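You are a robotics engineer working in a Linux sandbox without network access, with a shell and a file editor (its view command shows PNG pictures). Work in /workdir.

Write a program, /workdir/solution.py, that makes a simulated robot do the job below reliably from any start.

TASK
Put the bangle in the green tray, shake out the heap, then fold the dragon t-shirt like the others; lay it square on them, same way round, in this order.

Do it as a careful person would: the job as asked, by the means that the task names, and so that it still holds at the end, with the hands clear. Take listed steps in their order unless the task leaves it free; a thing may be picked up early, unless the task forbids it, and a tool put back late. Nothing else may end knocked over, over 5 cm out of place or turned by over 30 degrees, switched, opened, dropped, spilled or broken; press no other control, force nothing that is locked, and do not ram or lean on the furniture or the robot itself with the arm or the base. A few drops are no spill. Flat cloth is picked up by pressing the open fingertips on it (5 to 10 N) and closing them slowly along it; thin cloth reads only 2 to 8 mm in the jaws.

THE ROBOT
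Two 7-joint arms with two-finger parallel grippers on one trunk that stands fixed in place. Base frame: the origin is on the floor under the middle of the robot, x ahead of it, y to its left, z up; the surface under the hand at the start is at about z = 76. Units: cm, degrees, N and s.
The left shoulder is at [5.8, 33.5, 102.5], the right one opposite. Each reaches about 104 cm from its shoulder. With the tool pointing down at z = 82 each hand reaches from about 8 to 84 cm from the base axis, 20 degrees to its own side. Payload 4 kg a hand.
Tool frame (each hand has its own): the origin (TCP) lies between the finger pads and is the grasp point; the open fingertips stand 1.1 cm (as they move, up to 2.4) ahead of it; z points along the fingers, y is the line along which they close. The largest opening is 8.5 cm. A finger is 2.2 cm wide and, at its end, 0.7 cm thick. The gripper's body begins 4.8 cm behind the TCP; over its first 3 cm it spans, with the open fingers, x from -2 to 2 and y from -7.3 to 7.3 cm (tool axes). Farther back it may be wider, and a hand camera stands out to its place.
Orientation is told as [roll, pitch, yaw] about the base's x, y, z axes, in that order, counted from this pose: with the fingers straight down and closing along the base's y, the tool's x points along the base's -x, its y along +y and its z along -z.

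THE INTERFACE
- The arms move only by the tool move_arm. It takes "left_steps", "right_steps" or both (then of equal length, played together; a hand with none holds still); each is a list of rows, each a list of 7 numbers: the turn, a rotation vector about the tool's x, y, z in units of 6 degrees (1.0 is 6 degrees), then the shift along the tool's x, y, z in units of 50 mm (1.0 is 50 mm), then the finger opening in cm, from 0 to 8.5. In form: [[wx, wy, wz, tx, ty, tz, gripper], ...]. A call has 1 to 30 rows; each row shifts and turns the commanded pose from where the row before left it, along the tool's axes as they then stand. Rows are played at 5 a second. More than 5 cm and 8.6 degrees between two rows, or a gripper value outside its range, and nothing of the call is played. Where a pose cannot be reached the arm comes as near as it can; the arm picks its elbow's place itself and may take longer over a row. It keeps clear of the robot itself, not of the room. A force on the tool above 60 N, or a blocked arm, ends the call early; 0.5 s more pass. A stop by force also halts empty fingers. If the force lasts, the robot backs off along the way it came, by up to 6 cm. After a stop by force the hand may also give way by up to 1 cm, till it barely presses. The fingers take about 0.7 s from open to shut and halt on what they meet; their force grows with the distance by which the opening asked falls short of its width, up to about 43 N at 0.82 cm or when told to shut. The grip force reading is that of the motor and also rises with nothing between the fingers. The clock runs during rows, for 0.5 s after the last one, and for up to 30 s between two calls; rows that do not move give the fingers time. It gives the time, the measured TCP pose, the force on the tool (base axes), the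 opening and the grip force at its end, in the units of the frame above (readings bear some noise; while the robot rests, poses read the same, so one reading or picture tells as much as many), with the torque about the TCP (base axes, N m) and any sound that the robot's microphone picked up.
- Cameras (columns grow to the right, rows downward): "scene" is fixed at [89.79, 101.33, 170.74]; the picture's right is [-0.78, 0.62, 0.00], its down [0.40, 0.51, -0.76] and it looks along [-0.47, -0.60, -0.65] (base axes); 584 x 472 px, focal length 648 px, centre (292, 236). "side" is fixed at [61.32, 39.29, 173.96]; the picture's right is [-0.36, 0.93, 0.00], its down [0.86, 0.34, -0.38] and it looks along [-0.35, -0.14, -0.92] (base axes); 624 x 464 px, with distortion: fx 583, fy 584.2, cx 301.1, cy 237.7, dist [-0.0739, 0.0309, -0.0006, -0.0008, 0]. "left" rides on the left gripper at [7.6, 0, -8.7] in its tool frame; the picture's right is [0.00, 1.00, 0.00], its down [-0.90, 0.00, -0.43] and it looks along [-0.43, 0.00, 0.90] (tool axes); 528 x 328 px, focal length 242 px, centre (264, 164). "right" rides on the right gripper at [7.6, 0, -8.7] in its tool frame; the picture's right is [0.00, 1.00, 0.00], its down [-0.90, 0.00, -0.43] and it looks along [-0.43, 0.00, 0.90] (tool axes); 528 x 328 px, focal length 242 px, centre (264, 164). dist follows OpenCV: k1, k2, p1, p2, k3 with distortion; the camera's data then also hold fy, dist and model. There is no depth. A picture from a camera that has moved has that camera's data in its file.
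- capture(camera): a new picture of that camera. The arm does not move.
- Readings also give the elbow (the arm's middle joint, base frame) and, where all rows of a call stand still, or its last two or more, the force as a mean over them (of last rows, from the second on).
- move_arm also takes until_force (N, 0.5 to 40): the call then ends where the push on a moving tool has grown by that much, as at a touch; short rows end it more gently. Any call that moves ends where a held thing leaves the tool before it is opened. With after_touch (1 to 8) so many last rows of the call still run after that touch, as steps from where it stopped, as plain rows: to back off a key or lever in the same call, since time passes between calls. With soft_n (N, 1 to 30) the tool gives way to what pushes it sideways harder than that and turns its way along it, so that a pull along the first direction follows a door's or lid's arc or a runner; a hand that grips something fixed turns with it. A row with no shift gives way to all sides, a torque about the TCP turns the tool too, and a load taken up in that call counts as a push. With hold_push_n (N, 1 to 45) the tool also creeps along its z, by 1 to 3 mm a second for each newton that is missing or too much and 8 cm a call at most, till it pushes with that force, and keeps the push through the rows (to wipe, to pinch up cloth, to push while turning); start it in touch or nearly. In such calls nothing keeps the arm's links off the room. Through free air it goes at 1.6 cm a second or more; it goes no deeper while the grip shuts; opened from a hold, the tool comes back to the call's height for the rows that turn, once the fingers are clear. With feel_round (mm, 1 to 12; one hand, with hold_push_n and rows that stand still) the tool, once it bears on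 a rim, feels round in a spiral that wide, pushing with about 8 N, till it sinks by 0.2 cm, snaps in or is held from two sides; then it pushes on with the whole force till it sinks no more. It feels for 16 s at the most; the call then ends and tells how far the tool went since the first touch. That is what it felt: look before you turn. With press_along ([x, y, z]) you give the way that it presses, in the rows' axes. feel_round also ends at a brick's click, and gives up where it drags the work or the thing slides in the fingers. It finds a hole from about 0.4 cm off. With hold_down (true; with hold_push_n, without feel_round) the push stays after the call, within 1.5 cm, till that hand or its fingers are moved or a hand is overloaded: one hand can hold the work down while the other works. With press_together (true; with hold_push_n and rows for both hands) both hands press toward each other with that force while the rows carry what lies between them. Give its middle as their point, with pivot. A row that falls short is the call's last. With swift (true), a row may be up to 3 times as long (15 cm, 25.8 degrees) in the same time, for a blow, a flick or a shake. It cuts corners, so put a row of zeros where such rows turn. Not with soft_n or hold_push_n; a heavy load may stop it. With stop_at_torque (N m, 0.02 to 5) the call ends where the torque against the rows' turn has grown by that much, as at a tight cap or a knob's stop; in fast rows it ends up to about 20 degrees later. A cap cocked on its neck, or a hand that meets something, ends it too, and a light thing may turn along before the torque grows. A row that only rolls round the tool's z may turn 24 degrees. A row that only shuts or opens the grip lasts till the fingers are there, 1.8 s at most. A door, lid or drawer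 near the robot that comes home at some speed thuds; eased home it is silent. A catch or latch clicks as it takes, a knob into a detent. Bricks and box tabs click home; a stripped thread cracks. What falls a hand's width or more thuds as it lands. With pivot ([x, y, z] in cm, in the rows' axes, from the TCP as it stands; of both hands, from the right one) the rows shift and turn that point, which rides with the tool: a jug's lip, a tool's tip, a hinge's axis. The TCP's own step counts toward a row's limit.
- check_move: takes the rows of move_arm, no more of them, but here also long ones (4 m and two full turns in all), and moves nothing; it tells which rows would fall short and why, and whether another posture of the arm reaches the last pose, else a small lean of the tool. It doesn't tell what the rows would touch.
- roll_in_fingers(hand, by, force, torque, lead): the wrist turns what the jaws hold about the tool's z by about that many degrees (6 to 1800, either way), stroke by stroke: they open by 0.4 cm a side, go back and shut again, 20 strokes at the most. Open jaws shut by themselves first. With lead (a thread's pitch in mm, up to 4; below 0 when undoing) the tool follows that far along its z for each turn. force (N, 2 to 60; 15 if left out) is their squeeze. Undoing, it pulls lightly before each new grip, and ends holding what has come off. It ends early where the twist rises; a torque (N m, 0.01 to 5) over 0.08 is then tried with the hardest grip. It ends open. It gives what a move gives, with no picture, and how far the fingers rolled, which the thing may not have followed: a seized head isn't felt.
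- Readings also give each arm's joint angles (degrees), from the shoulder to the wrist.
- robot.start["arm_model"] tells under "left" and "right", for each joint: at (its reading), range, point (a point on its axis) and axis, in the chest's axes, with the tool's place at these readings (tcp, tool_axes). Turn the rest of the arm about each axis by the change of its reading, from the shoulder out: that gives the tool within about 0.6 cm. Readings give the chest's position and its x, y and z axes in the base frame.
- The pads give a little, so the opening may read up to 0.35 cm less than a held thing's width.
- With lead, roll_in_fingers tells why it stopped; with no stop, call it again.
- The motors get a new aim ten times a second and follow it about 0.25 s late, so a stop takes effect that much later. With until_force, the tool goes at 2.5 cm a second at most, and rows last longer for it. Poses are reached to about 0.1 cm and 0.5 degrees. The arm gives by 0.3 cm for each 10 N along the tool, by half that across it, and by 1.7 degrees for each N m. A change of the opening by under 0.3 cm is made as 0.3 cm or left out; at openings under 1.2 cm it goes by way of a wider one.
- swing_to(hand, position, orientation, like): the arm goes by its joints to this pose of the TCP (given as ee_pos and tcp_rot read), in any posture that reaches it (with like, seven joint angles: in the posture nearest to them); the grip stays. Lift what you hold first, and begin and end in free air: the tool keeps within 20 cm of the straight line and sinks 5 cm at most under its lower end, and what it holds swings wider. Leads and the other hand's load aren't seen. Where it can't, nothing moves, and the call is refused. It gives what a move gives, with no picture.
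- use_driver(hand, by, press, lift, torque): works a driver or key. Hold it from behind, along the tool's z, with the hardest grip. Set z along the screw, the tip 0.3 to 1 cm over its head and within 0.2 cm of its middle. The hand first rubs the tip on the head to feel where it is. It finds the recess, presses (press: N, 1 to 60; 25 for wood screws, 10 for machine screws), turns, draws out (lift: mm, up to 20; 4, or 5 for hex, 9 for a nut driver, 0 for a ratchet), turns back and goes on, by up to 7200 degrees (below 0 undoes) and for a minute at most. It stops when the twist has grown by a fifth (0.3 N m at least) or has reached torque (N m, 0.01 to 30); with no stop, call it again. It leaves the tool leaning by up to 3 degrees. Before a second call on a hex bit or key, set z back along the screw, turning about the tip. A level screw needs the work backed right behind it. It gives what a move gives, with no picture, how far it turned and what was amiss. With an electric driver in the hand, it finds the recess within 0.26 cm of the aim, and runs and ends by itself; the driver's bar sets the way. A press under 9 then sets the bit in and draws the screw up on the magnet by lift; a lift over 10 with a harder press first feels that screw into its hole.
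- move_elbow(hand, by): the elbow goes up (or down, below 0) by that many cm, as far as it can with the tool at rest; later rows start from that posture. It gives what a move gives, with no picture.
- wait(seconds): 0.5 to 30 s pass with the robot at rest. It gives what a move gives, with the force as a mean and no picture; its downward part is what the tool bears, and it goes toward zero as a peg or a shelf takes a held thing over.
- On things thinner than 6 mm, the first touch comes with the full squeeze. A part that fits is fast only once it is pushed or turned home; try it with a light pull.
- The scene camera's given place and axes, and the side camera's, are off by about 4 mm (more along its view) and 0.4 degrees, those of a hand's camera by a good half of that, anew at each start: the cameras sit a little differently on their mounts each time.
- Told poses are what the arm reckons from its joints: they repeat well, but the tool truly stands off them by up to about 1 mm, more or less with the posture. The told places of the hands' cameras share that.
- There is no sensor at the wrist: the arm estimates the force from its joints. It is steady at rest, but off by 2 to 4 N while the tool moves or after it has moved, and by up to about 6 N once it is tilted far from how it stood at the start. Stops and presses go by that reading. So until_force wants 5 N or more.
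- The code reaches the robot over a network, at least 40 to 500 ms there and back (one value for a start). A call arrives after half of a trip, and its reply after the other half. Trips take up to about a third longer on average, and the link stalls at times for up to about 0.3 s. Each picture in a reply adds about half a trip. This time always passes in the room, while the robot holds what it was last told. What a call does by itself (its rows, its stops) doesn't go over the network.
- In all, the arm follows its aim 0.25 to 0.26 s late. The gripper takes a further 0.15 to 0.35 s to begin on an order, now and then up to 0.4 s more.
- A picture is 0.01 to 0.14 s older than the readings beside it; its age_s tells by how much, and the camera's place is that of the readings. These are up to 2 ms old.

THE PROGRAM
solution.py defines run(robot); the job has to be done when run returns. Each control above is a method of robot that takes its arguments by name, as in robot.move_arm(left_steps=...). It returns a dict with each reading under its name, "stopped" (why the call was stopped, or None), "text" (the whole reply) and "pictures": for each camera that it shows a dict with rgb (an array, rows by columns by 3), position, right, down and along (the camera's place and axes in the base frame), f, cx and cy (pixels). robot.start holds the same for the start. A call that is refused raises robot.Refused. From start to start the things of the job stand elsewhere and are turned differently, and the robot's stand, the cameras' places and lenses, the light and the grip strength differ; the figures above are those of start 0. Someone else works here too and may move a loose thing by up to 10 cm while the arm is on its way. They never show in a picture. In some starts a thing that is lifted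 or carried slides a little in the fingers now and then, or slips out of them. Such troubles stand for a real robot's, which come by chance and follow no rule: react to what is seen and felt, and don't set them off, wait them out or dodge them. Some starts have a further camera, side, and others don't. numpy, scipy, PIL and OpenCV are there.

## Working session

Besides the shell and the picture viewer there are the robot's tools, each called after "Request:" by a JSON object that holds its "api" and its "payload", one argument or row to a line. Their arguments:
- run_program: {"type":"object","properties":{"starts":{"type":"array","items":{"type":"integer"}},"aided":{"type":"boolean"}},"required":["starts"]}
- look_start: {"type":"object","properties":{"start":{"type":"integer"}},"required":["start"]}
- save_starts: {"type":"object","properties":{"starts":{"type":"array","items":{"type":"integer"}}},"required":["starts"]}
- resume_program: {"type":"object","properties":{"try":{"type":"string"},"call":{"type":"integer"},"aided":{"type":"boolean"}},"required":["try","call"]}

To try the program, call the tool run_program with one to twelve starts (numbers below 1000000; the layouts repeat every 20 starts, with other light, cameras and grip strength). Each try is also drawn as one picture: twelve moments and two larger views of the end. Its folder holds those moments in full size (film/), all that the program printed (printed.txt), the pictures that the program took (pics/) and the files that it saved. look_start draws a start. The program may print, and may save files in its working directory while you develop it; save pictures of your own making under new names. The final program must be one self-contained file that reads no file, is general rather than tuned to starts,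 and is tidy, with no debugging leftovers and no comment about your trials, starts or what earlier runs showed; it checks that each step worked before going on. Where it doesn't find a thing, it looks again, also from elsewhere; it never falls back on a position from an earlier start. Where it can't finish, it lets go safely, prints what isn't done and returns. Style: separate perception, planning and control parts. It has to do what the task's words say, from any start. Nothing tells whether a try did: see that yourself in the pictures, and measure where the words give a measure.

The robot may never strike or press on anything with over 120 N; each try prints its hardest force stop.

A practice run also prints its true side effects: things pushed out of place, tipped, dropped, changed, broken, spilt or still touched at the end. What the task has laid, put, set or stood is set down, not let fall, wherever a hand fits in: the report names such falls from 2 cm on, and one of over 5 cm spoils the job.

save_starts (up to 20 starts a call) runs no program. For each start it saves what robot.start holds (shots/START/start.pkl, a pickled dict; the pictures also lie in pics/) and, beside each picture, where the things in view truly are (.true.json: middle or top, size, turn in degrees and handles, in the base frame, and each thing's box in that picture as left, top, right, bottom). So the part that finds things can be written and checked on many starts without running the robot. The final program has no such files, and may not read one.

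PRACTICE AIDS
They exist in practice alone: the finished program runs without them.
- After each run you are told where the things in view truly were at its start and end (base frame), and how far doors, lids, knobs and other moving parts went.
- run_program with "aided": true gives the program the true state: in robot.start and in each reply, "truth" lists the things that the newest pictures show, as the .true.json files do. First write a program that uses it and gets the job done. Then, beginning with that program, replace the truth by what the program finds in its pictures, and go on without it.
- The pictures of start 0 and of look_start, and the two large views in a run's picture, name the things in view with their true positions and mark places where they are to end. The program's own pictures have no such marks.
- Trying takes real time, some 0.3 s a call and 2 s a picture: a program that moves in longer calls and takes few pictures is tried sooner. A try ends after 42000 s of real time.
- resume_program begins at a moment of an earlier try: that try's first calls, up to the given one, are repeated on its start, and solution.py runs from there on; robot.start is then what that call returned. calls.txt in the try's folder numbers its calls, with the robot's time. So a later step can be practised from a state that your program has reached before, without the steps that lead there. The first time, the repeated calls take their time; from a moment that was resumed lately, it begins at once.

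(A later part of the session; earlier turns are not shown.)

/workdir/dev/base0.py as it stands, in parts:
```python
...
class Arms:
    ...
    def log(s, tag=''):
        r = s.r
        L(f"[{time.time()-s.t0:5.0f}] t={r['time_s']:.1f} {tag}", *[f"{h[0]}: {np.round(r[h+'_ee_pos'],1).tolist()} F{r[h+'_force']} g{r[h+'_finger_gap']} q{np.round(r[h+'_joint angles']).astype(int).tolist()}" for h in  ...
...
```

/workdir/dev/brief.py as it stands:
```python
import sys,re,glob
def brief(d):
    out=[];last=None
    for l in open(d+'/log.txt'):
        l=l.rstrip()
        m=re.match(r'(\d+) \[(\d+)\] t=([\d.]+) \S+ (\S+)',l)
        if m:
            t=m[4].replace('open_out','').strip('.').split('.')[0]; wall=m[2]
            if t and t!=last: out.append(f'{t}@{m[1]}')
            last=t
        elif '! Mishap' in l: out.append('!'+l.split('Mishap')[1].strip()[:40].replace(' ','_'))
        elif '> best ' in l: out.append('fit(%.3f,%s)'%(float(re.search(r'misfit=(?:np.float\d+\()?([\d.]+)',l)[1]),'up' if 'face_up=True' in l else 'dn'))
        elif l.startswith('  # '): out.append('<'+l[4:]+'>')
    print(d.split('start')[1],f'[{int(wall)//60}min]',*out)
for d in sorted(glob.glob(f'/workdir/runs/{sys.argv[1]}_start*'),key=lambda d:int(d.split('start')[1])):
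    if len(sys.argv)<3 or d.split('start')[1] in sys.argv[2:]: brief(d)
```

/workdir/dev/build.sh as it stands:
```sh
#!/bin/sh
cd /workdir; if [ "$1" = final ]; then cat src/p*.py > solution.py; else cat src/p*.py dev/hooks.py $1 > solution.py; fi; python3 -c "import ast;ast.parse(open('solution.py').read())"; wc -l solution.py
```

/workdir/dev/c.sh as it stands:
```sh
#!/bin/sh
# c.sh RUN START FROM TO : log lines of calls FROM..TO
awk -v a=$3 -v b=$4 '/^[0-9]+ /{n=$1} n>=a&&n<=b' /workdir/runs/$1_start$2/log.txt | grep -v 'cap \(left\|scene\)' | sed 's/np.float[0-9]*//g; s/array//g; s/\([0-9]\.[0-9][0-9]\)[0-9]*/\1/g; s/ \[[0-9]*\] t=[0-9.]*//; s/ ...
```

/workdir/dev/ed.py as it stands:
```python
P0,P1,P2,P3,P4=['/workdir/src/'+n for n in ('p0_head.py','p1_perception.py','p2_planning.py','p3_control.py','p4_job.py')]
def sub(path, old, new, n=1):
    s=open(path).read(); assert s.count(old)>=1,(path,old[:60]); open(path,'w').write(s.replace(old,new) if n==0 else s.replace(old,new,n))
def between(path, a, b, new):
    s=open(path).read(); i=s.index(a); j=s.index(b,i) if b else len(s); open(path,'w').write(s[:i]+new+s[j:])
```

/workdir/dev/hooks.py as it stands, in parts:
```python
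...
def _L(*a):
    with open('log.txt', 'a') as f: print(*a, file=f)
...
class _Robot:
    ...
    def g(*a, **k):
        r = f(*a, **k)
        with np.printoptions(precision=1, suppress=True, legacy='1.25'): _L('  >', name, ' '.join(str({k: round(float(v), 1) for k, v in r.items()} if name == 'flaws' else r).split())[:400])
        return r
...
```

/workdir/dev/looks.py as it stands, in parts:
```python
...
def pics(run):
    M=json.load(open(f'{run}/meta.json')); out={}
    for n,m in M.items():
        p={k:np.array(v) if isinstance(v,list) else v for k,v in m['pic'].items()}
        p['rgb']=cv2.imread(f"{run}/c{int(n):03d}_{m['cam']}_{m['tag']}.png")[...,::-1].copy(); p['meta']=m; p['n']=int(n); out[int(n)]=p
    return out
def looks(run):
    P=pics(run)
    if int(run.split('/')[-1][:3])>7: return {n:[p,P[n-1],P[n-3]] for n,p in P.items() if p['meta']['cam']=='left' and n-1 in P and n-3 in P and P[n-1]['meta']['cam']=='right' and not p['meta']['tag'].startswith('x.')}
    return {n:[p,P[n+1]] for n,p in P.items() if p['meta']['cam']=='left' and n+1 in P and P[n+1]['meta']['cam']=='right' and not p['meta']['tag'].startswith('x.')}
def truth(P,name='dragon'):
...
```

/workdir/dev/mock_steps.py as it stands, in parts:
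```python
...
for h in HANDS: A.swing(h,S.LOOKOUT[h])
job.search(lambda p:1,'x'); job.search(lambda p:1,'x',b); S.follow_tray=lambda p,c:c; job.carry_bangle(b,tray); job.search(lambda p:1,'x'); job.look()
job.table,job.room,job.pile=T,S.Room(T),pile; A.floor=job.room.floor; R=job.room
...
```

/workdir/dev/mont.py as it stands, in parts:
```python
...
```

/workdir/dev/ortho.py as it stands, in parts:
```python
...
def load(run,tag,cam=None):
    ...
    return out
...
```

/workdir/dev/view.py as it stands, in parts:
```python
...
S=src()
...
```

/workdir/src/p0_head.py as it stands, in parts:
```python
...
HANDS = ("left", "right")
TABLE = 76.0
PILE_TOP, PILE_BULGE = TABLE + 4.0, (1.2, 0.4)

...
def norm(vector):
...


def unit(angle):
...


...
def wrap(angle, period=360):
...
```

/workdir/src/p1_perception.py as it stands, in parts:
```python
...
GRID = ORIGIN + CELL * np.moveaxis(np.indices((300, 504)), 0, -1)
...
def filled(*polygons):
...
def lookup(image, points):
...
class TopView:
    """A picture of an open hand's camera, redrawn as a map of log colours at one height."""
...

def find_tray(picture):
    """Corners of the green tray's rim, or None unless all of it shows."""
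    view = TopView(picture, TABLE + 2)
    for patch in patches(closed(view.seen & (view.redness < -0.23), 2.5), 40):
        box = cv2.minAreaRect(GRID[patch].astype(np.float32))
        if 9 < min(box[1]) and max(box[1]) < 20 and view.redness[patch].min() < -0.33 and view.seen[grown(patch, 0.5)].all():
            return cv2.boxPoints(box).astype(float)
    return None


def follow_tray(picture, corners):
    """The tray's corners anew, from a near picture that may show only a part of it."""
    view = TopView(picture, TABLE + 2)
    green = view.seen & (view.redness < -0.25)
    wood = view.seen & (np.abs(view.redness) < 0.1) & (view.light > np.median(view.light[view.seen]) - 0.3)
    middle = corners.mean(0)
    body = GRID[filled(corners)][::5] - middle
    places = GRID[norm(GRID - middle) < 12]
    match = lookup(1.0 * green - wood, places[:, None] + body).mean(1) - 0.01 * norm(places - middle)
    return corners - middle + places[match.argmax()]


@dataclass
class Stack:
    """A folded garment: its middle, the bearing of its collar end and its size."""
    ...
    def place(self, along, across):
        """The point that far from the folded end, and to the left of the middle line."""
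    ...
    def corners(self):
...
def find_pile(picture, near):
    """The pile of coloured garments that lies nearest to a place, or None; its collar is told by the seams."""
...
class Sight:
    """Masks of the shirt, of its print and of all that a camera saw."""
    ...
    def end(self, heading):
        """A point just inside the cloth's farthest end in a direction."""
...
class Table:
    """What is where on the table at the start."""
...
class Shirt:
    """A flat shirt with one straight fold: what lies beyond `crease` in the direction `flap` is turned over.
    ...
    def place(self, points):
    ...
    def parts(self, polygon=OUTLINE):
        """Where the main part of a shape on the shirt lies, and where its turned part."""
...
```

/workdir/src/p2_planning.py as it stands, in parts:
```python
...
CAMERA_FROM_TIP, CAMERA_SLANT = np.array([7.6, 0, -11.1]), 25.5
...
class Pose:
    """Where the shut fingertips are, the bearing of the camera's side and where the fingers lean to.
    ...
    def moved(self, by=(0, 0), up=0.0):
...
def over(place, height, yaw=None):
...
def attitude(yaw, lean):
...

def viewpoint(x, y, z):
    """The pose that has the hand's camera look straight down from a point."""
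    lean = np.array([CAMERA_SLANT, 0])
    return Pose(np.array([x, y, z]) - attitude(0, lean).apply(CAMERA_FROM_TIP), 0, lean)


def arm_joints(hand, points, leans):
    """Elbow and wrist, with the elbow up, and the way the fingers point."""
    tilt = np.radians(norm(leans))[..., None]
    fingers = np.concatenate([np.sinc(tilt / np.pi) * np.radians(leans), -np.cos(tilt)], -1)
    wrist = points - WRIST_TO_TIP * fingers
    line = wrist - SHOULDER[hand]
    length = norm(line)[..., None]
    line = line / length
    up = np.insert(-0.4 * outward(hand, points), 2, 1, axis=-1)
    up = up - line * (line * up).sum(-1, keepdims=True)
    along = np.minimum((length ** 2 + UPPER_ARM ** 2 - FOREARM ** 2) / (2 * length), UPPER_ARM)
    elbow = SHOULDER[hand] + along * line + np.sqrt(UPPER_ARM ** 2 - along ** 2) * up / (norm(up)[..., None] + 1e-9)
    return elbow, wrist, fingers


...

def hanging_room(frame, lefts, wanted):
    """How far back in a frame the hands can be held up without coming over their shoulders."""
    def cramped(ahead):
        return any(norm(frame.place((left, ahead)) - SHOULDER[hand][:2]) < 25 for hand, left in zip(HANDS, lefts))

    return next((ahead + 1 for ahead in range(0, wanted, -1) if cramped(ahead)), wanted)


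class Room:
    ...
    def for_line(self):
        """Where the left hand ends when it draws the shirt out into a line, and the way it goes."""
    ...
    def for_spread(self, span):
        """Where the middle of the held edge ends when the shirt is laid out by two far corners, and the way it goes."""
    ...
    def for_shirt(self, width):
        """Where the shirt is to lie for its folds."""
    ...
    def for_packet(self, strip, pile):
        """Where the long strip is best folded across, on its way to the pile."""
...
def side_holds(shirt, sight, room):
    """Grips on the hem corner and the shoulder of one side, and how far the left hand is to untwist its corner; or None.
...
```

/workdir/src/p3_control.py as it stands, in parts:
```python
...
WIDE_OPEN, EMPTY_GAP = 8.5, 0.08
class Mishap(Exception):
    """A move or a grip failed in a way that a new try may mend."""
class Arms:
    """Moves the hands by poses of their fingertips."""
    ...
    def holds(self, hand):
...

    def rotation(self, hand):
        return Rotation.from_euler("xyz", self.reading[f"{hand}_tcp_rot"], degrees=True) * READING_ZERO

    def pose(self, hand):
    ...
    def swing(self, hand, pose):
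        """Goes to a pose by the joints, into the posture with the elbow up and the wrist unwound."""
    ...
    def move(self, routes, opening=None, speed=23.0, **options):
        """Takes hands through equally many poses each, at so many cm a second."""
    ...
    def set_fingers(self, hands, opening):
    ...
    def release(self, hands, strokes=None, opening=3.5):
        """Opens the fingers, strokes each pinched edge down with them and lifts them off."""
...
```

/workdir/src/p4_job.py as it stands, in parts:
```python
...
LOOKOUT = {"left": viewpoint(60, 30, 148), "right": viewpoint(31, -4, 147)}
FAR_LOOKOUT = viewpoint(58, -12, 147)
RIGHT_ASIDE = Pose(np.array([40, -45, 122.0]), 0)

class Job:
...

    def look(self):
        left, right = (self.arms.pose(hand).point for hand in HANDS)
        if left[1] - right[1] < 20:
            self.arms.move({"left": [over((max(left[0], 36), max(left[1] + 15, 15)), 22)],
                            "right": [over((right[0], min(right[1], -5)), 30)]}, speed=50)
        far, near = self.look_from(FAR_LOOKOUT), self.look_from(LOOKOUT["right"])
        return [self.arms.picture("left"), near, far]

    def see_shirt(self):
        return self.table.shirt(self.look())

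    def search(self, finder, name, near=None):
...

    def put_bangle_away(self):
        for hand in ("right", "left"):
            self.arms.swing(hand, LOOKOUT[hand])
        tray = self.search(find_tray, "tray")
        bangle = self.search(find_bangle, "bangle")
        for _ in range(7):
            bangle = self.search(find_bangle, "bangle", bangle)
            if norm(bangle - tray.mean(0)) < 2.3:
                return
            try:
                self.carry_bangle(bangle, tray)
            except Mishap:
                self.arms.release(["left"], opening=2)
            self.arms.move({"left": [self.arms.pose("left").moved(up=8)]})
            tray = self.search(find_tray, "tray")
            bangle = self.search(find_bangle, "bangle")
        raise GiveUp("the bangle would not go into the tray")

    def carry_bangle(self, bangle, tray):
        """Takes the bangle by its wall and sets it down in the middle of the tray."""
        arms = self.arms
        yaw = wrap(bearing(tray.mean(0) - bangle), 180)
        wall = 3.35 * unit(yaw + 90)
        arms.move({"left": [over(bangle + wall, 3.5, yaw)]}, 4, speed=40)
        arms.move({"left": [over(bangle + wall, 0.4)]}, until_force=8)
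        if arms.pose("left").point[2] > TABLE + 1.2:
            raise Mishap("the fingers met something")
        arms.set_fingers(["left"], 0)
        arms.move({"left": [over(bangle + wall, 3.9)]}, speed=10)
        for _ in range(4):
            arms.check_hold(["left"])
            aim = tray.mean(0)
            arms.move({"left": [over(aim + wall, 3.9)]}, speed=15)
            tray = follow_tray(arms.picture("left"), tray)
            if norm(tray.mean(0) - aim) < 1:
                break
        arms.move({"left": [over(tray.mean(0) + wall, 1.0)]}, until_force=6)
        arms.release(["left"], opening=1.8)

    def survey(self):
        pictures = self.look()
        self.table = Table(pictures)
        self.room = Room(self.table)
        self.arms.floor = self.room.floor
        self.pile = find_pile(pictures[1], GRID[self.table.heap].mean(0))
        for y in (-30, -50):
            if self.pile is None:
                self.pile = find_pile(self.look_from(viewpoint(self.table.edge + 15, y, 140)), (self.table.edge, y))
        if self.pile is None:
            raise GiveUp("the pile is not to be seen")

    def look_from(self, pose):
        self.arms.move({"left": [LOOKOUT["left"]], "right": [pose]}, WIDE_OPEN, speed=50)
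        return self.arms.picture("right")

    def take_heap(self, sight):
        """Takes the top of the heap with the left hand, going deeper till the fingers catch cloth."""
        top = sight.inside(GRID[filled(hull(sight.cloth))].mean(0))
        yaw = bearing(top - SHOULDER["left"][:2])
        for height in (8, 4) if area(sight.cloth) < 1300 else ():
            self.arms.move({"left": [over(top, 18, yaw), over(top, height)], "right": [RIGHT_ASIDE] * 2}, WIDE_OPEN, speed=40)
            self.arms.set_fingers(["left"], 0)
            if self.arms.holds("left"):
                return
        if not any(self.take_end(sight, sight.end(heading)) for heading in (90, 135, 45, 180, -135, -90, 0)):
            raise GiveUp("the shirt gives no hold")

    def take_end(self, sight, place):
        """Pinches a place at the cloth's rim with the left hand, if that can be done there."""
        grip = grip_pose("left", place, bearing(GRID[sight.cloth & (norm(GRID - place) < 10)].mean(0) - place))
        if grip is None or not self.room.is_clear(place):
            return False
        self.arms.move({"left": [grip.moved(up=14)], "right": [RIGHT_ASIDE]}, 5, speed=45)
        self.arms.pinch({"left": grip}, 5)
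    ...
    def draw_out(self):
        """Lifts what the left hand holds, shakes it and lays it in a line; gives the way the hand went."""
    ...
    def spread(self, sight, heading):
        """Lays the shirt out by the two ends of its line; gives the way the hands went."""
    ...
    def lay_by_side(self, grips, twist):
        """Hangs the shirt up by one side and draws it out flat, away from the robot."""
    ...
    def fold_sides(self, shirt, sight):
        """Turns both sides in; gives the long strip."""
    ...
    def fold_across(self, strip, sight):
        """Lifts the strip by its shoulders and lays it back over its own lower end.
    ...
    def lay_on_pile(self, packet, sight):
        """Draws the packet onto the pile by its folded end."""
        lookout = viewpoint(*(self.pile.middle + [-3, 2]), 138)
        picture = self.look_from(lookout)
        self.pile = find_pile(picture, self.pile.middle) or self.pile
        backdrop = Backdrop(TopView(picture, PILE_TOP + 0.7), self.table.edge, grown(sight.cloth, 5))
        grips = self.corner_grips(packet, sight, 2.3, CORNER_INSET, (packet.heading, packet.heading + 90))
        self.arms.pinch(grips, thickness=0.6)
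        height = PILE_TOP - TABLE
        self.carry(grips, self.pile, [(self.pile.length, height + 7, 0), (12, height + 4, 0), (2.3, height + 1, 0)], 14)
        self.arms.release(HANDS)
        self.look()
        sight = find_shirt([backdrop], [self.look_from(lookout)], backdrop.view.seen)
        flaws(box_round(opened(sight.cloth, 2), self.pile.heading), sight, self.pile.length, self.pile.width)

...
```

```bash
cd /workdir; python3 dev/brief.py 008 0 1; dev/c.sh 008 1 36 45 | cut -c1-330; grep -h 'Mishap' runs/008*/log.txt | cut -c1-70 | sort | uniq -c; dev/c.sh 008 0 8 44 | sed 's/put_bangle_away//; s/ r\[.*g8.[0-9]*//' | cut -c1-130
```

```text
0 [20min] <tip> put_bangle_away@1 survey@45 take_heap@55 draw_out@57 !a_hand_fell_short put_down@62 !a_hand_fell_short put_down@64 !a_hand_fell_short put_down@68
1 [18min] put_bangle_away@1 survey@24 take_heap@34 draw_out@36 !a_hand_fell_short put_down@41 !a_hand_fell_short put_down@44 !a_hand_fell_short put_down@48
36 +3.2 draw_out 12 l[32.7,-16.6,158.7] F[3,2,-4] g0.48 r[39.7,-45.0,124.3] F[1,-2,-1] g8.52 
37 +3.5 draw_out.shake 12 l[32.8,-16.7,158.6] F[1,2,-2] g0.48 r[39.8,-45.0,124.3] F[0,-2,-1] g8.52 
38 +4.4 draw_out 19 l[72.6,49.2,79.5] F[-1,0,4] g0.44 r[39.7,-45.0,124.3] F[0,-2,-2] g8.52 
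39 +2.9 draw_out.release 3 l[72.6,49.0,85.3] F[0,0,1] g5.0 r[39.7,-45.0,124.3] F[0,-1,-2] g8.52 
40 +3.0 open_out 6 l[56.8,29.9,136.8] F[1,2,-1] g8.52 r[53.1,-15.6,134.6] F[0,-2,-1] g8.52  right hand out of reach,approached as far as the arm can: row 6 (row 6: joint 1 at its end (1 is at the shoulder); short by 4.1 cm and 3.0 degrees)
  ! Mishap a hand fell short
41 +1.8 put_down.release 3 l[56.7,29.9,139.1] F[-2,2,-2] g3.49 r[53.0,-15.8,135.9] F[0,-3,-1] g3.49  right hand out of reach,approached as far as the arm can: row 2 (row 2: joint 1 at its end (1 is at the shoulder); short by 1.1 cm and 1.0 degrees)
42 +0.8 put_down.release 1 l[56.5,29.9,142.6] F[-1,2,-1] g3.49 r[52.9,-15.9,138.2] F[0,-2,-1] g3.49  right hand out of reach,approached as far as the arm can: row 1 (row 1: joint 1 at its end (1 is at the shoulder); short by 2.2 cm and 3.0 degrees)
43 +1.4 open_out 1 l[56.7,30.0,136.8] F[0,2,-2] g8.48 r[53.0,-15.6,138.0] F[0,-3,0] g8.48  right hand out of reach,approached as far as the arm can: row 1 (row 1: joint 1 at its end (1 is at the shoulder); short by 4.4 cm and 2.0 degrees)
  ! Mishap a hand fell short
44 +2.0 put_down.release 3 l[56.5,30.0,139.3] F[-1,2,-2] g3.49 r[53.0,-15.8,139.2] F[0,-2,-1] g3.52  right hand out of reach,approached as far as the arm can: row 2 (row 2: joint 1 at its end (1 is at the shoulder); short by 1.2 cm and 1.0 degrees)
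45 +1.1 put_down.release 1 l[56.4,30.0,142.5] F[-1,2,0] g3.49 r[52.8,-15.7,143.8] F[0,-4,-1] g3.52 
     36   ! Mishap a hand fell short
  > find_bangle [41.3 36.9]
9 +2.2 .carry_bangle 6 l[44.6,37.7,81.9] F[0,0,0] g4.0 
10 +1.8 .carry_bangle 1 l[44.5,37.7,78.8] F[0,2,2] g4.0 
11 +1.5 .carry_bangle.set_fingers 1 l[44.6,37.7,78.8] F[-1,1,1] g0.68 
12 +1.1 .carry_bangle 2 l[44.5,37.7,82.3] F[0,1,-4] g0.68 
13 +2.0 .carry_bangle 7 l[39.8,57.3,82.3] F[0,-2,0] g0.68 
  > follow_tray [[28.2 52.2] [40.3 48.6] [43.8 60.5] [31.7 64.1]]
15 +1.8 .carry_bangle 1 l[39.6,57.1,81.2] F[0,0,1] g0.68 stopped in row 1 (left hand): the force on the tool changed by as much as
16 +1.7 .carry_bangle.release 3 l[39.6,57.2,87.2] F[0,-1,0] g1.8 
17 +1.2  2 l[39.6,57.3,95.3] F[0,0,0] g1.8 
18 +2.8 .search 7 l[28.9,42.2,128.8] F[0,0,-1] g8.48 
20 +1.1 .search 1 l[28.9,42.0,128.9] F[0,0,-1] g8.48 
  > find_bangle [43.6 58.4]
22 +2.8 .search 6 l[43.3,58.4,90.5] F[0,0,0] g8.48 
  > find_bangle [41.7 57.4]
24 +2.6 .carry_bangle 2 l[41.1,60.7,81.8] F[-1,0,0] g4.09 
25 +1.8 .carry_bangle 1 l[41.1,60.6,78.8] F[0,0,0] g4.09 
26 +1.6 .carry_bangle.set_fingers 1 l[41.1,60.5,78.9] F[0,-2,2] g0.72 
27 +1.1 .carry_bangle 2 l[41.1,60.8,82.2] F[-1,-1,-1] g0.72 
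28 +1.0 .carry_bangle 2 l[36.0,59.7,82.3] F[0,0,-2] g0.72 
  > follow_tray [[32.1 49.5] [44.3 45.9] [47.9 57.9] [35.7 61.4]]
30 +1.4 .carry_bangle 2 l[39.5,57.0,82.3] F[-2,1,-2] g0.72 
  > follow_tray [[30.8 50.5] [43. 46.9] [46.5 58.9] [34.3 62.4]]
32 +1.2 .carry_bangle 1 l[38.0,57.9,82.3] F[2,-1,-2] g0.72 
  > follow_tray [[32.5 50.1] [44.7 46.6] [48.2 58.5] [36. 62.1]]
34 +1.2 .carry_bangle 1 l[39.7,57.7,82.3] F[-1,0,0] g0.72 
  > follow_tray [[31.5 50.5] [43.7 46.9] [47.2 58.9] [35. 62.4]]
36 +2.2 .carry_bangle 1 l[38.8,58.0,79.5] F[1,0,1] g0.72 
37 +1.6 .carry_bangle.release 3 l[38.6,58.0,85.4] F[1,1,-1] g1.8 
38 +1.2  2 l[38.7,58.1,93.5] F[1,-1,1] g1.8 
39 +1.9 .search 6 l[28.6,42.1,128.9] F[1,0,-2] g8.48 
41 +1.0 .search 1 l[28.9,42.1,128.8] F[0,-1,0] g8.48 
  > find_bangle [39.5 55.1]
43 +2.9 .search 6 l[39.5,55.2,90.5] F[0,-1,-1] g8.48 
  > find_bangle [39. 54.8]
```

```bash
cd /workdir; for n in 2 24 26 29 31 34 40 44; do Q=1 W=400 dev/c.sh 008 1 $n $n | grep -o '^[0-9]* \| r\[.*q\[[^]]*\]' | tr -d '\n'; echo; done; python3 -c "
import pickle; s=pickle.load(open('shots/1/start.pkl','rb'))
for h in ('left','right'):
    m=s['arm_model'][h]; j=m['joints'] if 'joints' in m else m; print([x['range'] for x in j])"; cat dev/ik.py | head -24; python3 - <<'E'
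import re,glob,numpy as np
Q={'l':[],'r':[]}
for f in glob.glob('/workdir/runs/007*/log.txt'):
    for l in open(f):
        m=re.findall(r' q(\[[^]]*\])',l)
        if len(m)==2:
            for h,q in zip('lr',m): Q[h].append((l.split()[4].replace('open_out.',''),eval(q)))
for h in 'r':
    for t in sorted({t for t,q in Q[h] if 'bangle' not in t}):
        a=np.array([q for u,q in Q[h] if u==t]); print(h,t,a.min(0)[:3],a.max(0)[:3])
E
python3 dev/mont.py tmp/m.png 4 400 $(ls runs/008_start0/c0{08,14,21,23,29,31,35,44}*)
```

```text
2  r[27.9,-4.0,135.8] F[-1,-1,-1] g8.52 q[89,8,22,44,23,117,-54]
24  r[54.7,-12.1,135.9] F[0,-2,-1] g8.52 q[45,22,39,29,-9,103,-17]
26  r[27.8,-4.2,135.8] F[0,-2,-1] g8.52 q[97,0,21,55,29,108,-63]
29  r[54.7,-12.2,135.8] F[-1,-1,0] g8.52 q[46,22,41,29,-11,104,-16]
31  r[27.6,-4.1,135.7] F[0,-3,0] g8.52 q[100,0,23,56,30,107,-63]
34  r[39.7,-45.0,124.3] F[1,-1,-1] g8.52 q[104,-33,66,67,40,118,-20]
40  r[53.1,-15.6,134.6] F[0,-2,-1] g8.52 q[175,-29,91,36,65,115,-38] 
44  r[53.0,-15.8,139.2] F[0,-2,-1] g3.52 q[175,-24,99,32,59,110,-35]
import sys; sys.path.insert(0,'/workdir/dev')
from base0 import *
d=pickle.load(open('/workdir/shots/0/start.pkl','rb'))
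K={h:Kin(d['arm_model'][h],np.array(d['chest position'])) for h in HANDS}
def ik(h,p,R,q,it=40):
    k=K[h]; q=np.array(q,float); mid=(k.lo+k.hi)/2; half=(k.hi-k.lo)/2
    for i in range(it):
        t,Rt,P,Ax=k.fk(q)
        e=np.r_[p-t,20*Rot.from_matrix(R@Rt.T).as_rotvec()]
        if i>3 and np.linalg.norm(e)<0.03: break
        J=np.vstack([np.cross(Ax,t-P).T,20*Ax.T])
        u=(q-mid)/half; g=-0.05*u**7; g[2]-=0.15*u[2]
        w=np.ones(7)
        for _ in range(3):
            Jw=J*w; Pi=Jw.T@np.linalg.inv(Jw@Jw.T+0.5*np.eye(6))
            dq=w*(Pi@e+(np.eye(7)-Pi@Jw)@g); dq=np.degrees(dq); dq*=min(1,10/np.abs(dq).max())
            bad=((q+dq>k.hi)&(q>=k.hi-1e-6))|((q+dq<k.lo)&(q<=k.lo+1e-6))
            if not bad.any(): break
            w[bad]=0
        q=np.clip(q+dq,k.lo,k.hi)
    t,Rt,P,Ax=k.fk(q)
    return q,np.linalg.norm(p-t),np.degrees(Rot.from_matrix(R@Rt.T).magnitude()),P
def reach(h,p,R,q0=None):
    q=np.array([0,25,0,80,0,70,0.]) if q0 is None else q0
r draw_out [ 47 -32  67] [103   9  88]
r draw_out.release [ 47 -32  67] [103   9  88]
r draw_out.shake [ 47 -32  67] [103   9  88]
r lay_by_side [12 57 -7] [40 81 42]
r lay_by_side.hang_up [ 48  -4 -12] [98 20 46]
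r lay_by_side.hang_up.pinch [ 6 33 -6] [71 77 40]
r lay_by_side.hang_up.shake [ 46  -4 -12] [93 16 44]
r lay_by_side.hang_up.stretch [ 44  -4 -12] [101   8  41]
r lay_by_side.release [12 50 -8] [43 72 43]
r open_out [76  6  4] [125  23 108]
r put_down.release [ 32 -13 -11] [132  66 146]
r spread [  2  73 -22] [20 78 12]
r spread.hang_up [-26 -10 -30] [45 10 12]
r spread.hang_up.pinch [  8  20 -25] [69 73 22]
r spread.hang_up.shake [-24 -10 -24] [39  8 10]
r spread.hang_up.stretch [-28  -9 -25] [38 10 15]
r spread.release [  2  69 -23] [21 73 13]
r survey [89  7 22] [93  8 27]
r take_end [ 47 -32  26] [103   9  88]
r take_end.pinch [ 47 -32  67] [103   9  88]
r take_end.take_heap [100 -32  67] [131  -4 152]
r take_end.take_heap.set_fingers [100 -32  67] [131  -4 152]
r take_heap [ 98 -29  70] [101 -25  76]
r take_heap.set_fingers [ 98 -29  70] [101 -25  76]Traceback (most recent call last):
  File "<string>", line 4, in <module>
    m=s['arm_model'][h]; j=m['joints'] if 'joints' in m else m; print([x['range'] for x in j])
                                                                       ~^^^^^^^^^
TypeError: string indices must be integers, not 'str'
```

View /workdir/tmp/m.png

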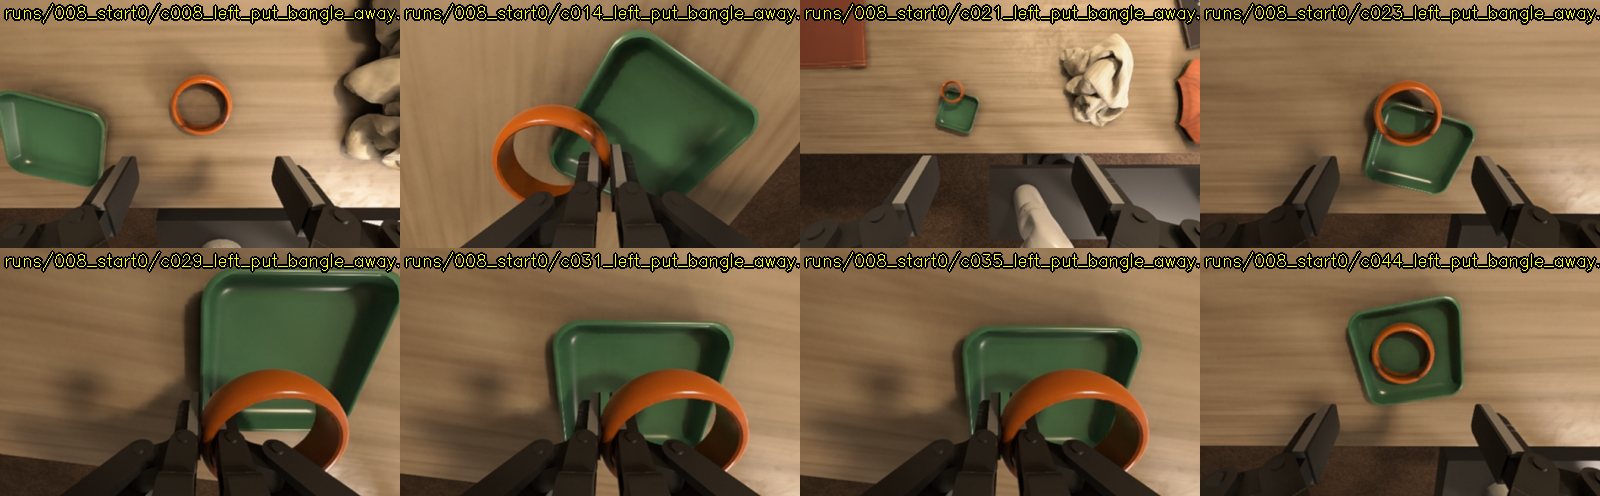

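```bash
cd /workdir
cd dev; python3 - <<'E'
from looks import *
P=pics('/workdir/runs/008_start0'); print([(n,t['centre']) for n in (6,8,14) for t in P[n]['meta']['truth'] if t['name']=='bangle'])
for s in (0,1,2,3,5,6,7,8,12,14,18,19):
    L=looks(f'/workdir/runs/008_start{s}'); P=L[min(L)]; T=S.Table(P); p=S.find_pile(P[1],S.GRID[T.heap].mean(0)); t=truth(P,'orange'); g=truth(P,'folded green')
    print(s,(p.middle-t['centre'][:2]).round(1),round(p.heading-90-t['yaw'],1),round(p.length,1),round(p.width,1),'y',t['centre'][1],'green',np.round(np.subtract(g['centre'],t['centre'])[:2],1) if g else '')
print(t)
E
```

```text
[(6, [41.4, 37.2, 77.1]), (8, [41.4, 37.2, 77.1]), (14, [43.0, 58.0, 80.6])]Traceback (most recent call last):
  File "<stdin>", line 5, in <module>
TypeError: 'NoneType' object is not subscriptable
```

```bash
cd /workdir/dev; cat > t_pile2.py <<'E'
from looks import *
import pickle
TR={}
for s in range(20):
    M=json.load(open(f'/workdir/runs/00{5+s//10}_start{s}/meta.json')); TR[s]={t['name']:t for m in M.values() for t in m['truth'] or []}
pickle.dump(TR,open('/workdir/tmp/truths.pkl','wb'))
for s in (0,1,2,3,5,6,7,8,12,14,18,19):
    L=looks(f'/workdir/runs/008_start{s}'); P=L[min(L)]; T=S.Table(P); near=S.GRID[T.heap].mean(0); p=S.find_pile(P[1],near); q=S.find_pile(load(f'/workdir/runs/00{5+s//10}_start{s}','pile')[0],near)
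    t=TR[s].get('folded orange t-shirt')
    print(s,q.middle.round(),'near-close',(p.middle-q.middle).round(1),round(p.heading-q.heading,1),round(p.length-q.length,1),round(p.width-q.width,1),'| close-truth',*([(q.middle-t['centre'][:2]).round(1),round(q.heading-90-t['yaw'],1)] if t else []))
print(TR[19]['folded orange t-shirt'],TR[19]['dragon t-shirt'].keys())
E
python3 t_pile2.py 2>&1 | tail -14 | cut -c1-400
```

```text
3 [ 45. -46.] near-close [-0.2  0.6] -0.8 0.4 -0.0 | close-truth
5 [ 45. -37.] near-close [-0.2  0.6] -0.6 0.5 -0.2 | close-truth [ 0.1 -0. ] 0.2
6 [ 39. -43.] near-close [-0.1  0.4] -1.2 0.8 0.0 | close-truth
7 [ 55. -36.] near-close [-0.3  0.7] -0.5 0.5 -0.2 | close-truth [-0.1 -0.6] -0.0
8 [ 55. -30.] near-close [-0.2  0.6] -0.0 0.3 0.2 | close-truth
12 [ 55. -30.] near-close [-0.1  0.5] -0.6 0.1 0.0 | close-truth
14 [ 55. -41.] near-close [-0.1  1. ] -0.4 0.2 0.3 | close-truth
18 [ 55. -50.] near-close [-0.3  1.5] -1.7 0.1 0.5 | close-truth
19 [ 40. -32.] near-close [-0.   0.5] -1.0 0.5 -0.2 | close-truth
Traceback (most recent call last):
  File "/workdir/dev/t_pile2.py", line 11, in <module>
    print(TR[19]['folded orange t-shirt'],TR[19]['dragon t-shirt'].keys())
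          ~~~~~~^^^^^^^^^^^^^^^^^^^^^^^^^
KeyError: 'folded orange t-shirt'
```

```bash
cd /workdir; python3 - <<'E'
import sys; sys.path.insert(0,'dev')
from ed import *
between(P2,"def viewpoint(","def arm_joints",'''def viewpoint(x, y, z, yaw=0):
    """The pose that has the hand's camera look straight down from a point."""
    lean = CAMERA_SLANT * unit(yaw)
    return Pose(np.array([x, y, z]) - attitude(yaw, lean).apply(CAMERA_FROM_TIP), yaw, lean)


''')
sub(P1,"def find_tray(",'''def find_held_bangle(picture, tip):
    """The middle of the bangle whose wall is between the fingertips, or None."""
    orange = 1.0 * (TopView(picture, tip[2] + 1).redness > 0.18)
    circle = BANGLE_RADIUS * unit(np.arange(0, 360, 10)).T
    match = lookup(orange, tip[:2] + circle[:, None] + circle).mean(1)
    return tip[:2] + circle[match.argmax()] if match.max() > 0.35 else None


def find_tray(''')
sub(P0,"PILE_TOP, PILE_BULGE","BANGLE_RADIUS = 3.35\nPILE_TOP, PILE_BULGE")
sub(P2,"def hanging_room(",'''def bangle_grip(bangle, tray):
    """A place on the bangle's wall that is clear of the tray's rim, and the yaw that straddles the wall there."""
    def merit(side):
        from_rim = abs(cv2.pointPolygonTest(tray.astype(np.float32), tuple(bangle + BANGLE_RADIUS * unit(side)), True))
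        return min(from_rim, 5) - 0.01 * abs(wrap(side - 90, 180))

    side = max(range(0, 360, 10), key=merit)
    return bangle + BANGLE_RADIUS * unit(side), wrap(side - 90, 180)


def hanging_room(''')
between(P4,"    def carry_bangle(","    def survey(",'''    def carry_bangle(self, bangle, tray):
        """Takes the bangle by its wall and sets it down in the middle of the tray."""
        arms = self.arms
        wall, yaw = bangle_grip(bangle, tray)
        arms.move({"left": [over(wall, 5, yaw)]}, 3.6, speed=40)
        arms.move({"left": [over(wall, 0.4)]}, until_force=8)
        if arms.pose("left").point[2] > TABLE + 1.2:
            raise Mishap("the fingers met something")
        arms.set_fingers(["left"], 0)
        arms.move({"left": [over(wall, 4.2)]}, speed=10)
        for _ in range(6):
            picture, tip = arms.picture("left"), arms.pose("left").point
            bangle, tray = find_held_bangle(picture, tip), follow_tray(picture, tray)
            if bangle is None or not arms.holds("left"):
                break
            if norm(tray.mean(0) - bangle) < 1:
                arms.move({"left": [over(tip[:2] + tray.mean(0) - bangle, 1.0)]}, until_force=6)
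                if arms.pose("left").point[2] < TABLE + 2.2:
                    arms.release(["left"], opening=1.8)
                    return
                arms.move({"left": [over(tip[:2], 4.2)]})
            else:
                arms.move({"left": [over(tip[:2] + tray.mean(0) - bangle, 4.2)]}, speed=15)
        arms.move({"left": [over(wall, 4.2)]})
        arms.move({"left": [over(wall, 0.4)]}, until_force=6)
        raise Mishap("the bangle could not be set down in the tray")

''')
between(P1,"def follow_tray(","@dataclass\nclass Stack",'''def follow_tray(picture, corners):
    """The tray's corners anew, from a near picture that may show only a part of it or none."""
    view = TopView(picture, TABLE + 2)
    green = view.seen & (view.redness < -0.25)
    wood = view.seen & (np.abs(view.redness) < 0.1) & (view.light > np.median(view.light[view.seen]) - 0.3)
    middle = corners.mean(0)
    body = GRID[filled(corners)][::5] - middle
    places = GRID[norm(GRID - middle) < 12]
    match = lookup(1.0 * green - wood, places[:, None] + body).mean(1) - 0.01 * norm(places - middle)
    return corners - middle + places[match.argmax()] if match.max() > 0.25 and norm(view.camera[:2] - middle) < 14 else corners


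''')
sub(P4,"RIGHT_ASIDE = Pose(np.array([40, -45, 122.0]), 0)","RIGHT_ASIDE = over((60, -46), 34, 0)")
between(P4,"    def look(self):","    def see_shirt",'''    def look_from(self, pose):
        """A picture of the right hand's camera, taken with the left arm at its lookout and both in their usual postures."""
        poses = {"left": LOOKOUT["left"], "right": pose}
        with suppress(Mishap):
            self.arms.move({hand: [poses[hand]] for hand in HANDS}, WIDE_OPEN, speed=50)
        for hand in HANDS:
            if self.arms.is_wound(hand) or norm(self.arms.pose(hand).point - poses[hand].point) > 2:
                self.arms.swing(hand, poses[hand])
        return self.arms.picture("right")

    def uncross(self):
        left, right = (self.arms.pose(hand).point for hand in HANDS)
        if left[1] - right[1] < 20:
            self.arms.move({"left": [over((max(left[0], 40), max(left[1] + 15, 15)), 22)],
                            "right": [over((max(right[0], 58), min(right[1], -5)), 30)]}, speed=50)

    def look(self):
        self.uncross()
        far, near = self.look_from(FAR_LOOKOUT), self.look_from(LOOKOUT["right"])
        return [self.arms.picture("left"), near, far]

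''')
between(P4,"    def look_from(self, pose):\n        self.arms.move","    def take_heap","")
sub(P4,"viewpoint(self.table.edge + 15, y, 140)","viewpoint(50, y, 132, -90)")
sub(P4,"viewpoint(*(self.pile.middle + [-3, 2]), 138)","viewpoint(max(self.pile.middle[0], 48), self.pile.middle[1], 131, -90)")
sub(P4,"        self.look()\n        sight = find_shirt","        self.uncross()\n        sight = find_shirt")
sub(P3,"    def rotation(self, hand):",'''    def is_wound(self, hand):
        angles = self.reading[f"{hand}_joint angles"]
        return abs(angles[0]) > 120 or abs(angles[2]) > 60

    def rotation(self, hand):''')
E
cat > dev/dry.py <<'E'


def _dry(job):
    import sys, types
    S = types.SimpleNamespace(**globals()); A = job.arms
    def sight(*polys):
        m = filled(*[p for p in polys if len(p)]); return Sight(m, m & False, m | True)
    job.survey(); T, R, pile = job.table, job.room, job.pile
    job.take_heap(job.see_shirt()); A.move({'left': [A.pose('left').moved(up=55), over((45, 100), 50), over((45, 105), 6)]}, speed=45); A.release(['left'], opening=8)
    Arms.holds = lambda s, h: s.opening[h] == 0
    job.look(); g = sight(R.for_line().place([(3, 1), (15, -45), (3, -76), (-3, -76), (-15, -45), (-3, 1)])); hd = R.for_line().heading
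    job.take_end(g, g.end(hd + 180)); job.draw_out(); job.look(); job.spread(g, hd); job.look()
    f = R.for_spread(77); sh = Shirt(np.zeros(2), f.heading - 138, -48); sh.crease = np.array([-24, 0]) @ unit(sh.flap); sh.hem = f.place((39, 0)) - sh.place((-24, 0))
    g = sight(*sh.parts())
    if job.take_end(g, f.place((-37, 0))): job.draw_out(); job.look()
    else: _L('  # far corner out of reach')
    job.lay_by_side(*side_holds(sh, g, R)); job.look()
    sh = R.for_shirt(pile.width); sh.crease = 26; sh.face_up = True; g = sight(*sh.parts()); job.lay_by_side(*side_holds(sh, g, R)); job.look()
    half = Shirt(sh.hem, sh.heading, 0, pile.width / 2); st = Stack(sh.place((0, 33.3)), sh.heading, 66.7, pile.width); pk = R.for_packet(st, pile)
    seen = [sight(*half.parts()), sight(st.corners()), sight(pk.corners())]
    job.see_shirt = lambda: (job.look(), seen.pop(0))[1]
    r = job.fold_across(*job.fold_sides(sh, g))
    globals()['find_shirt'] = lambda *a: sight(pile.corners())
    job.lay_on_pile(*r); job.look()
Job.fold_shirt = _dry
E
cd dev; python3 - <<'E'
from looks import *
P=pics('/workdir/runs/008_start0')
for n,tip in ((14,(39.8,57.3,79.9)),(29,(36,59.7,79.9)),(31,(39.5,57,79.9))): print(S.find_held_bangle(P[n],np.array(tip)).round(1),[t['centre'] for t in P[n]['meta']['truth'] if t['name']=='bangle'])
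E
cd ..; sed -i 's/job.carry_bangle(b,tray); //' dev/mock_steps.py; python3 dev/mock.py 0 12 18 | sed 's/, /,/g; s/  / /g; s/ row.*//' | cut -c1-200; dev/build.sh dev/dry.py
```

```text
[43.1 57.9] [[43.0, 58.0, 80.6]]
0 t=217 head -103 tilts [45,39]
12 t=219 head -89 tilts [33,47]
18 t=219 head -83 tilts [29,45]; SHORT lay_on_pile.carry (1.2,'l',19,20,[43,-64,82],[69,100,7,2,-2,-1,14])

1354 solution.py
Traceback (most recent call last):
  File "<stdin>", line 3, in <module>
AttributeError: 'NoneType' object has no attribute 'round'
```

```bash
cd /workdir; python3 - <<'E'
import sys; sys.path.insert(0,'dev')
from ed import *
between(P1,"    orange = 1.0 * (TopView(picture, tip","    return tip[:2] + circle",'''    circle = BANGLE_RADIUS * unit(np.arange(0, 360, 10)).T
    match = np.max([lookup(1.0 * (TopView(picture, tip[2] + up).redness > 0.18), tip[:2] + circle[:, None] + circle).mean(1)
                    for up in (1, 3)], 0)
''')
from looks import *
P=pics('/workdir/runs/008_start0')
for n,tip in ((14,(39.8,57.3,79.9)),(29,(36,59.7,79.9)),(31,(39.5,57,79.9))): print(S.find_held_bangle(P[n],np.array(tip)),[t['centre'] for t in P[n]['meta']['truth'] if t['name']=='bangle'])
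E
dev/build.sh dev/dry.py
```

```text
[43.09910597 57.8817214 ] [[43.0, 58.0, 80.6]]
[36.5817214  56.40089403] [[36.6, 56.5, 83.0]]
[40.0817214  53.70089403] [[40.1, 53.7, 82.9]]
1354 solution.py
```

Request:
{"api": "run_program", "payload": {
  "starts": [0,1,6,12,18],
  "aided": true
}}

```text
start 0: the program ran to its end; ended at 78 s after 41 calls; force stops 0; side effects: none; picture: runs/009_start0/film.png
truly, at the start (base frame, cm): bangle middle [41.4, 37.2, 77.1], turned -179.0 degrees; bangle tray top [36.5, 56.5, 76.5], turned -107.0 degrees; dragon t-shirt middle [46.4, 10.1, 80.3], its own corners (two of the hem, then the upper outer ends) [[52.7, 19.8, 76.2], [47.8, 15.6, 76.1], [35.2, 17.0, 77.1], [44.2, 17.5, 76.1]], the middle of its top edge [40.4, 5.3, 78.3], 13% lying open; green tray middle [36.5, 56.5, 77.2], turned -107.0 degrees
truly, at the end (base frame, cm): bangle middle [36.6, 56.3, 77.6], turned 180.0 degrees; bangle tray top [36.5, 56.5, 76.5], turned -107.0 degrees; dragon t-shirt middle [45.9, 101.7, 80.0], its own corners (two of the hem, then the upper outer ends) [[53.3, 106.8, 77.2], [43.6, 90.9, 76.3], [44.1, 111.9, 76.5], [47.0, 105.3, 79.0]], the middle of its top edge [40.8, 102.2, 80.0], 12% lying open
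truly, parts that move: laptop lid turns from 0 (shut) to 125 (open) degrees: 110.1 at the start, 110.1 to 110.1 on the way, 110.1 at the end
Not done (it found no way there; nothing moved): the t-shirt is not folded on the pile

start 1: the program ran to its end; ended at 78 s after 41 calls; force stops 0; side effects: none; picture: runs/009_start1/film.png
truly, at the start (base frame, cm): bangle middle [39.7, 31.4, 77.1], turned -147.0 degrees; bangle tray top [42.3, 47.5, 76.5], turned -78.0 degrees; dragon t-shirt middle [44.7, -1.3, 80.3], its own corners (two of the hem, then the upper outer ends) [[51.8, -10.5, 76.2], [49.4, -4.5, 76.1], [54.8, 7.0, 77.1], [52.4, -1.7, 76.1]], the middle of its top edge [42.1, 5.9, 78.3], 13% lying open; green tray middle [42.3, 47.5, 77.2], turned -78.0 degrees
truly, at the end (base frame, cm): bangle middle [41.9, 47.0, 77.6], turned -152.0 degrees; bangle tray top [42.3, 47.5, 76.5], turned -78.0 degrees; dragon t-shirt middle [42.8, 101.8, 79.4], its own corners (two of the hem, then the upper outer ends) [[45.1, 86.9, 77.3], [42.3, 82.5, 77.6], [43.5, 112.7, 76.4], [44.9, 94.2, 78.4]], the middle of its top edge [44.1, 103.3, 82.0], 15% lying open
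truly, parts that move: laptop lid turns from 0 (shut) to 125 (open) degrees: 110.1 at the start, 110.1 to 110.1 on the way, 110.1 at the end
Not done (it found no way there; nothing moved): the t-shirt is not folded on the pile

start 6: the program ran to its end; ended at 88 s after 41 calls; force stops 0; side effects: none; picture: runs/009_start6/film.png
truly, at the start (base frame, cm): bangle middle [43.0, 24.1, 77.1], turned -15.0 degrees; bangle tray top [34.7, 47.1, 76.5], turned -113.0 degrees; dragon t-shirt middle [44.6, -0.1, 80.1], its own corners (two of the hem, then the upper outer ends) [[43.5, 14.1, 76.2], [46.3, 0.5, 76.1], [34.3, 4.9, 76.3], [49.2, 9.3, 76.1]], the middle of its top edge [49.1, -13.4, 76.9], 13% lying open; green tray middle [34.7, 47.1, 77.2], turned -113.0 degrees
truly, at the end (base frame, cm): bangle middle [34.6, 47.4, 77.6], turned -16.0 degrees; bangle tray top [34.7, 47.1, 76.5], turned -113.0 degrees; dragon t-shirt middle [44.2, 105.1, 79.7], its own corners (two of the hem, then the upper outer ends) [[34.6, 104.7, 76.1], [43.3, 100.7, 79.0], [40.7, 107.9, 76.3], [38.2, 109.1, 76.1]], the middle of its top edge [46.1, 97.7, 76.4], 13% lying open
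truly, parts that move: laptop lid turns from 0 (shut) to 125 (open) degrees: 110.1 at the start, 110.1 to 110.1 on the way, 110.1 at the end
Not done (it found no way there; nothing moved): the t-shirt is not folded on the pile

start 12: the program ran to its end; ended at 84 s after 43 calls; force stops 0; side effects: none; picture: runs/009_start12/film.png
truly, at the start (base frame, cm): bangle middle [55.9, 40.8, 77.1], turned -77.0 degrees; bangle tray top [54.0, 60.3, 76.5], turned -76.0 degrees; dragon t-shirt middle [59.7, 15.2, 80.1], its own corners (two of the hem, then the upper outer ends) [[70.4, 24.6, 76.2], [61.2, 14.3, 76.1], [57.5, 26.5, 76.3], [70.0, 17.1, 76.1]], the middle of its top edge [51.7, 3.7, 76.9], 13% lying open; folded orange t-shirt middle [54.8, -30.3, 78.9], turned 1.0 degrees
truly, at the end (base frame, cm): bangle middle [53.6, 60.5, 77.6], turned -77.0 degrees; bangle tray top [54.0, 60.3, 76.5], turned -76.0 degrees; dragon t-shirt middle [43.0, 103.7, 79.4], its own corners (two of the hem, then the upper outer ends) [[37.3, 109.3, 76.1], [36.3, 102.3, 76.2], [34.2, 97.3, 71.1], [41.1, 117.7, 76.1]], the middle of its top edge [45.4, 106.3, 76.5], 14% lying open
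Not done (it found no way there; nothing moved): the t-shirt is not folded on the pile

start 18: the program ran to its end; ended at 86 s after 41 calls; force stops 0; side effects: none; picture: runs/009_start18/film.png
truly, at the start (base frame, cm): bangle middle [58.4, 25.7, 77.1], turned 75.0 degrees; bangle tray top [50.1, 43.4, 76.5], turned -77.0 degrees; dragon t-shirt middle [59.0, -5.9, 80.3], its own corners (two of the hem, then the upper outer ends) [[59.7, -17.5, 76.2], [61.1, -11.2, 76.1], [72.0, -4.7, 77.1], [65.2, -10.6, 76.1]], the middle of its top edge [60.9, 1.5, 78.3], 13% lying open; green tray middle [50.1, 43.4, 77.2], turned -77.0 degrees
truly, at the end (base frame, cm): bangle middle [50.0, 43.9, 77.6], turned 74.0 degrees; bangle tray top [50.1, 43.5, 76.5], turned -77.0 degrees; dragon t-shirt middle [42.7, 104.3, 79.2], its own corners (two of the hem, then the upper outer ends) [[45.8, 89.3, 77.0], [40.0, 86.4, 76.7], [45.1, 106.9, 76.1], [44.4, 94.7, 80.1]], the middle of its top edge [47.4, 109.2, 80.7], 14% lying open
Not done (it found no way there; nothing moved): the t-shirt is not folded on the pile
```

```bash
cd /workdir; python3 dev/brief.py 009; grep 'reach\|stopped\|swing\|clear' runs/009*/log.txt | grep -v 'put_bangle_away.swing' | sed 's/runs.009_start//; s/.log.txt//; s/ F\[[^]]*\] g[0-9.]*//g; s/ \[[0-9]*\] t=[0-9.]*//; s/out of reach, approached as far as the arm can: //; s/(1 is at the shoulder)//' | cut -c1-270
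```

```text
0 [7min] <tip> put_bangle_away@1 survey@25 take_heap@35 release@38 put_down@40
1 [7min] put_bangle_away@1 survey@25 take_heap@35 release@38 put_down@40
6 [8min] put_bangle_away@1 survey@25 take_heap@35 release@38 put_down@40
12 [7min] put_bangle_away@1 survey@27 take_heap@37 release@40 put_down@42
18 [7min] <tip> put_bangle_away@1 survey@25 take_heap@35 release@38 put_down@40
```

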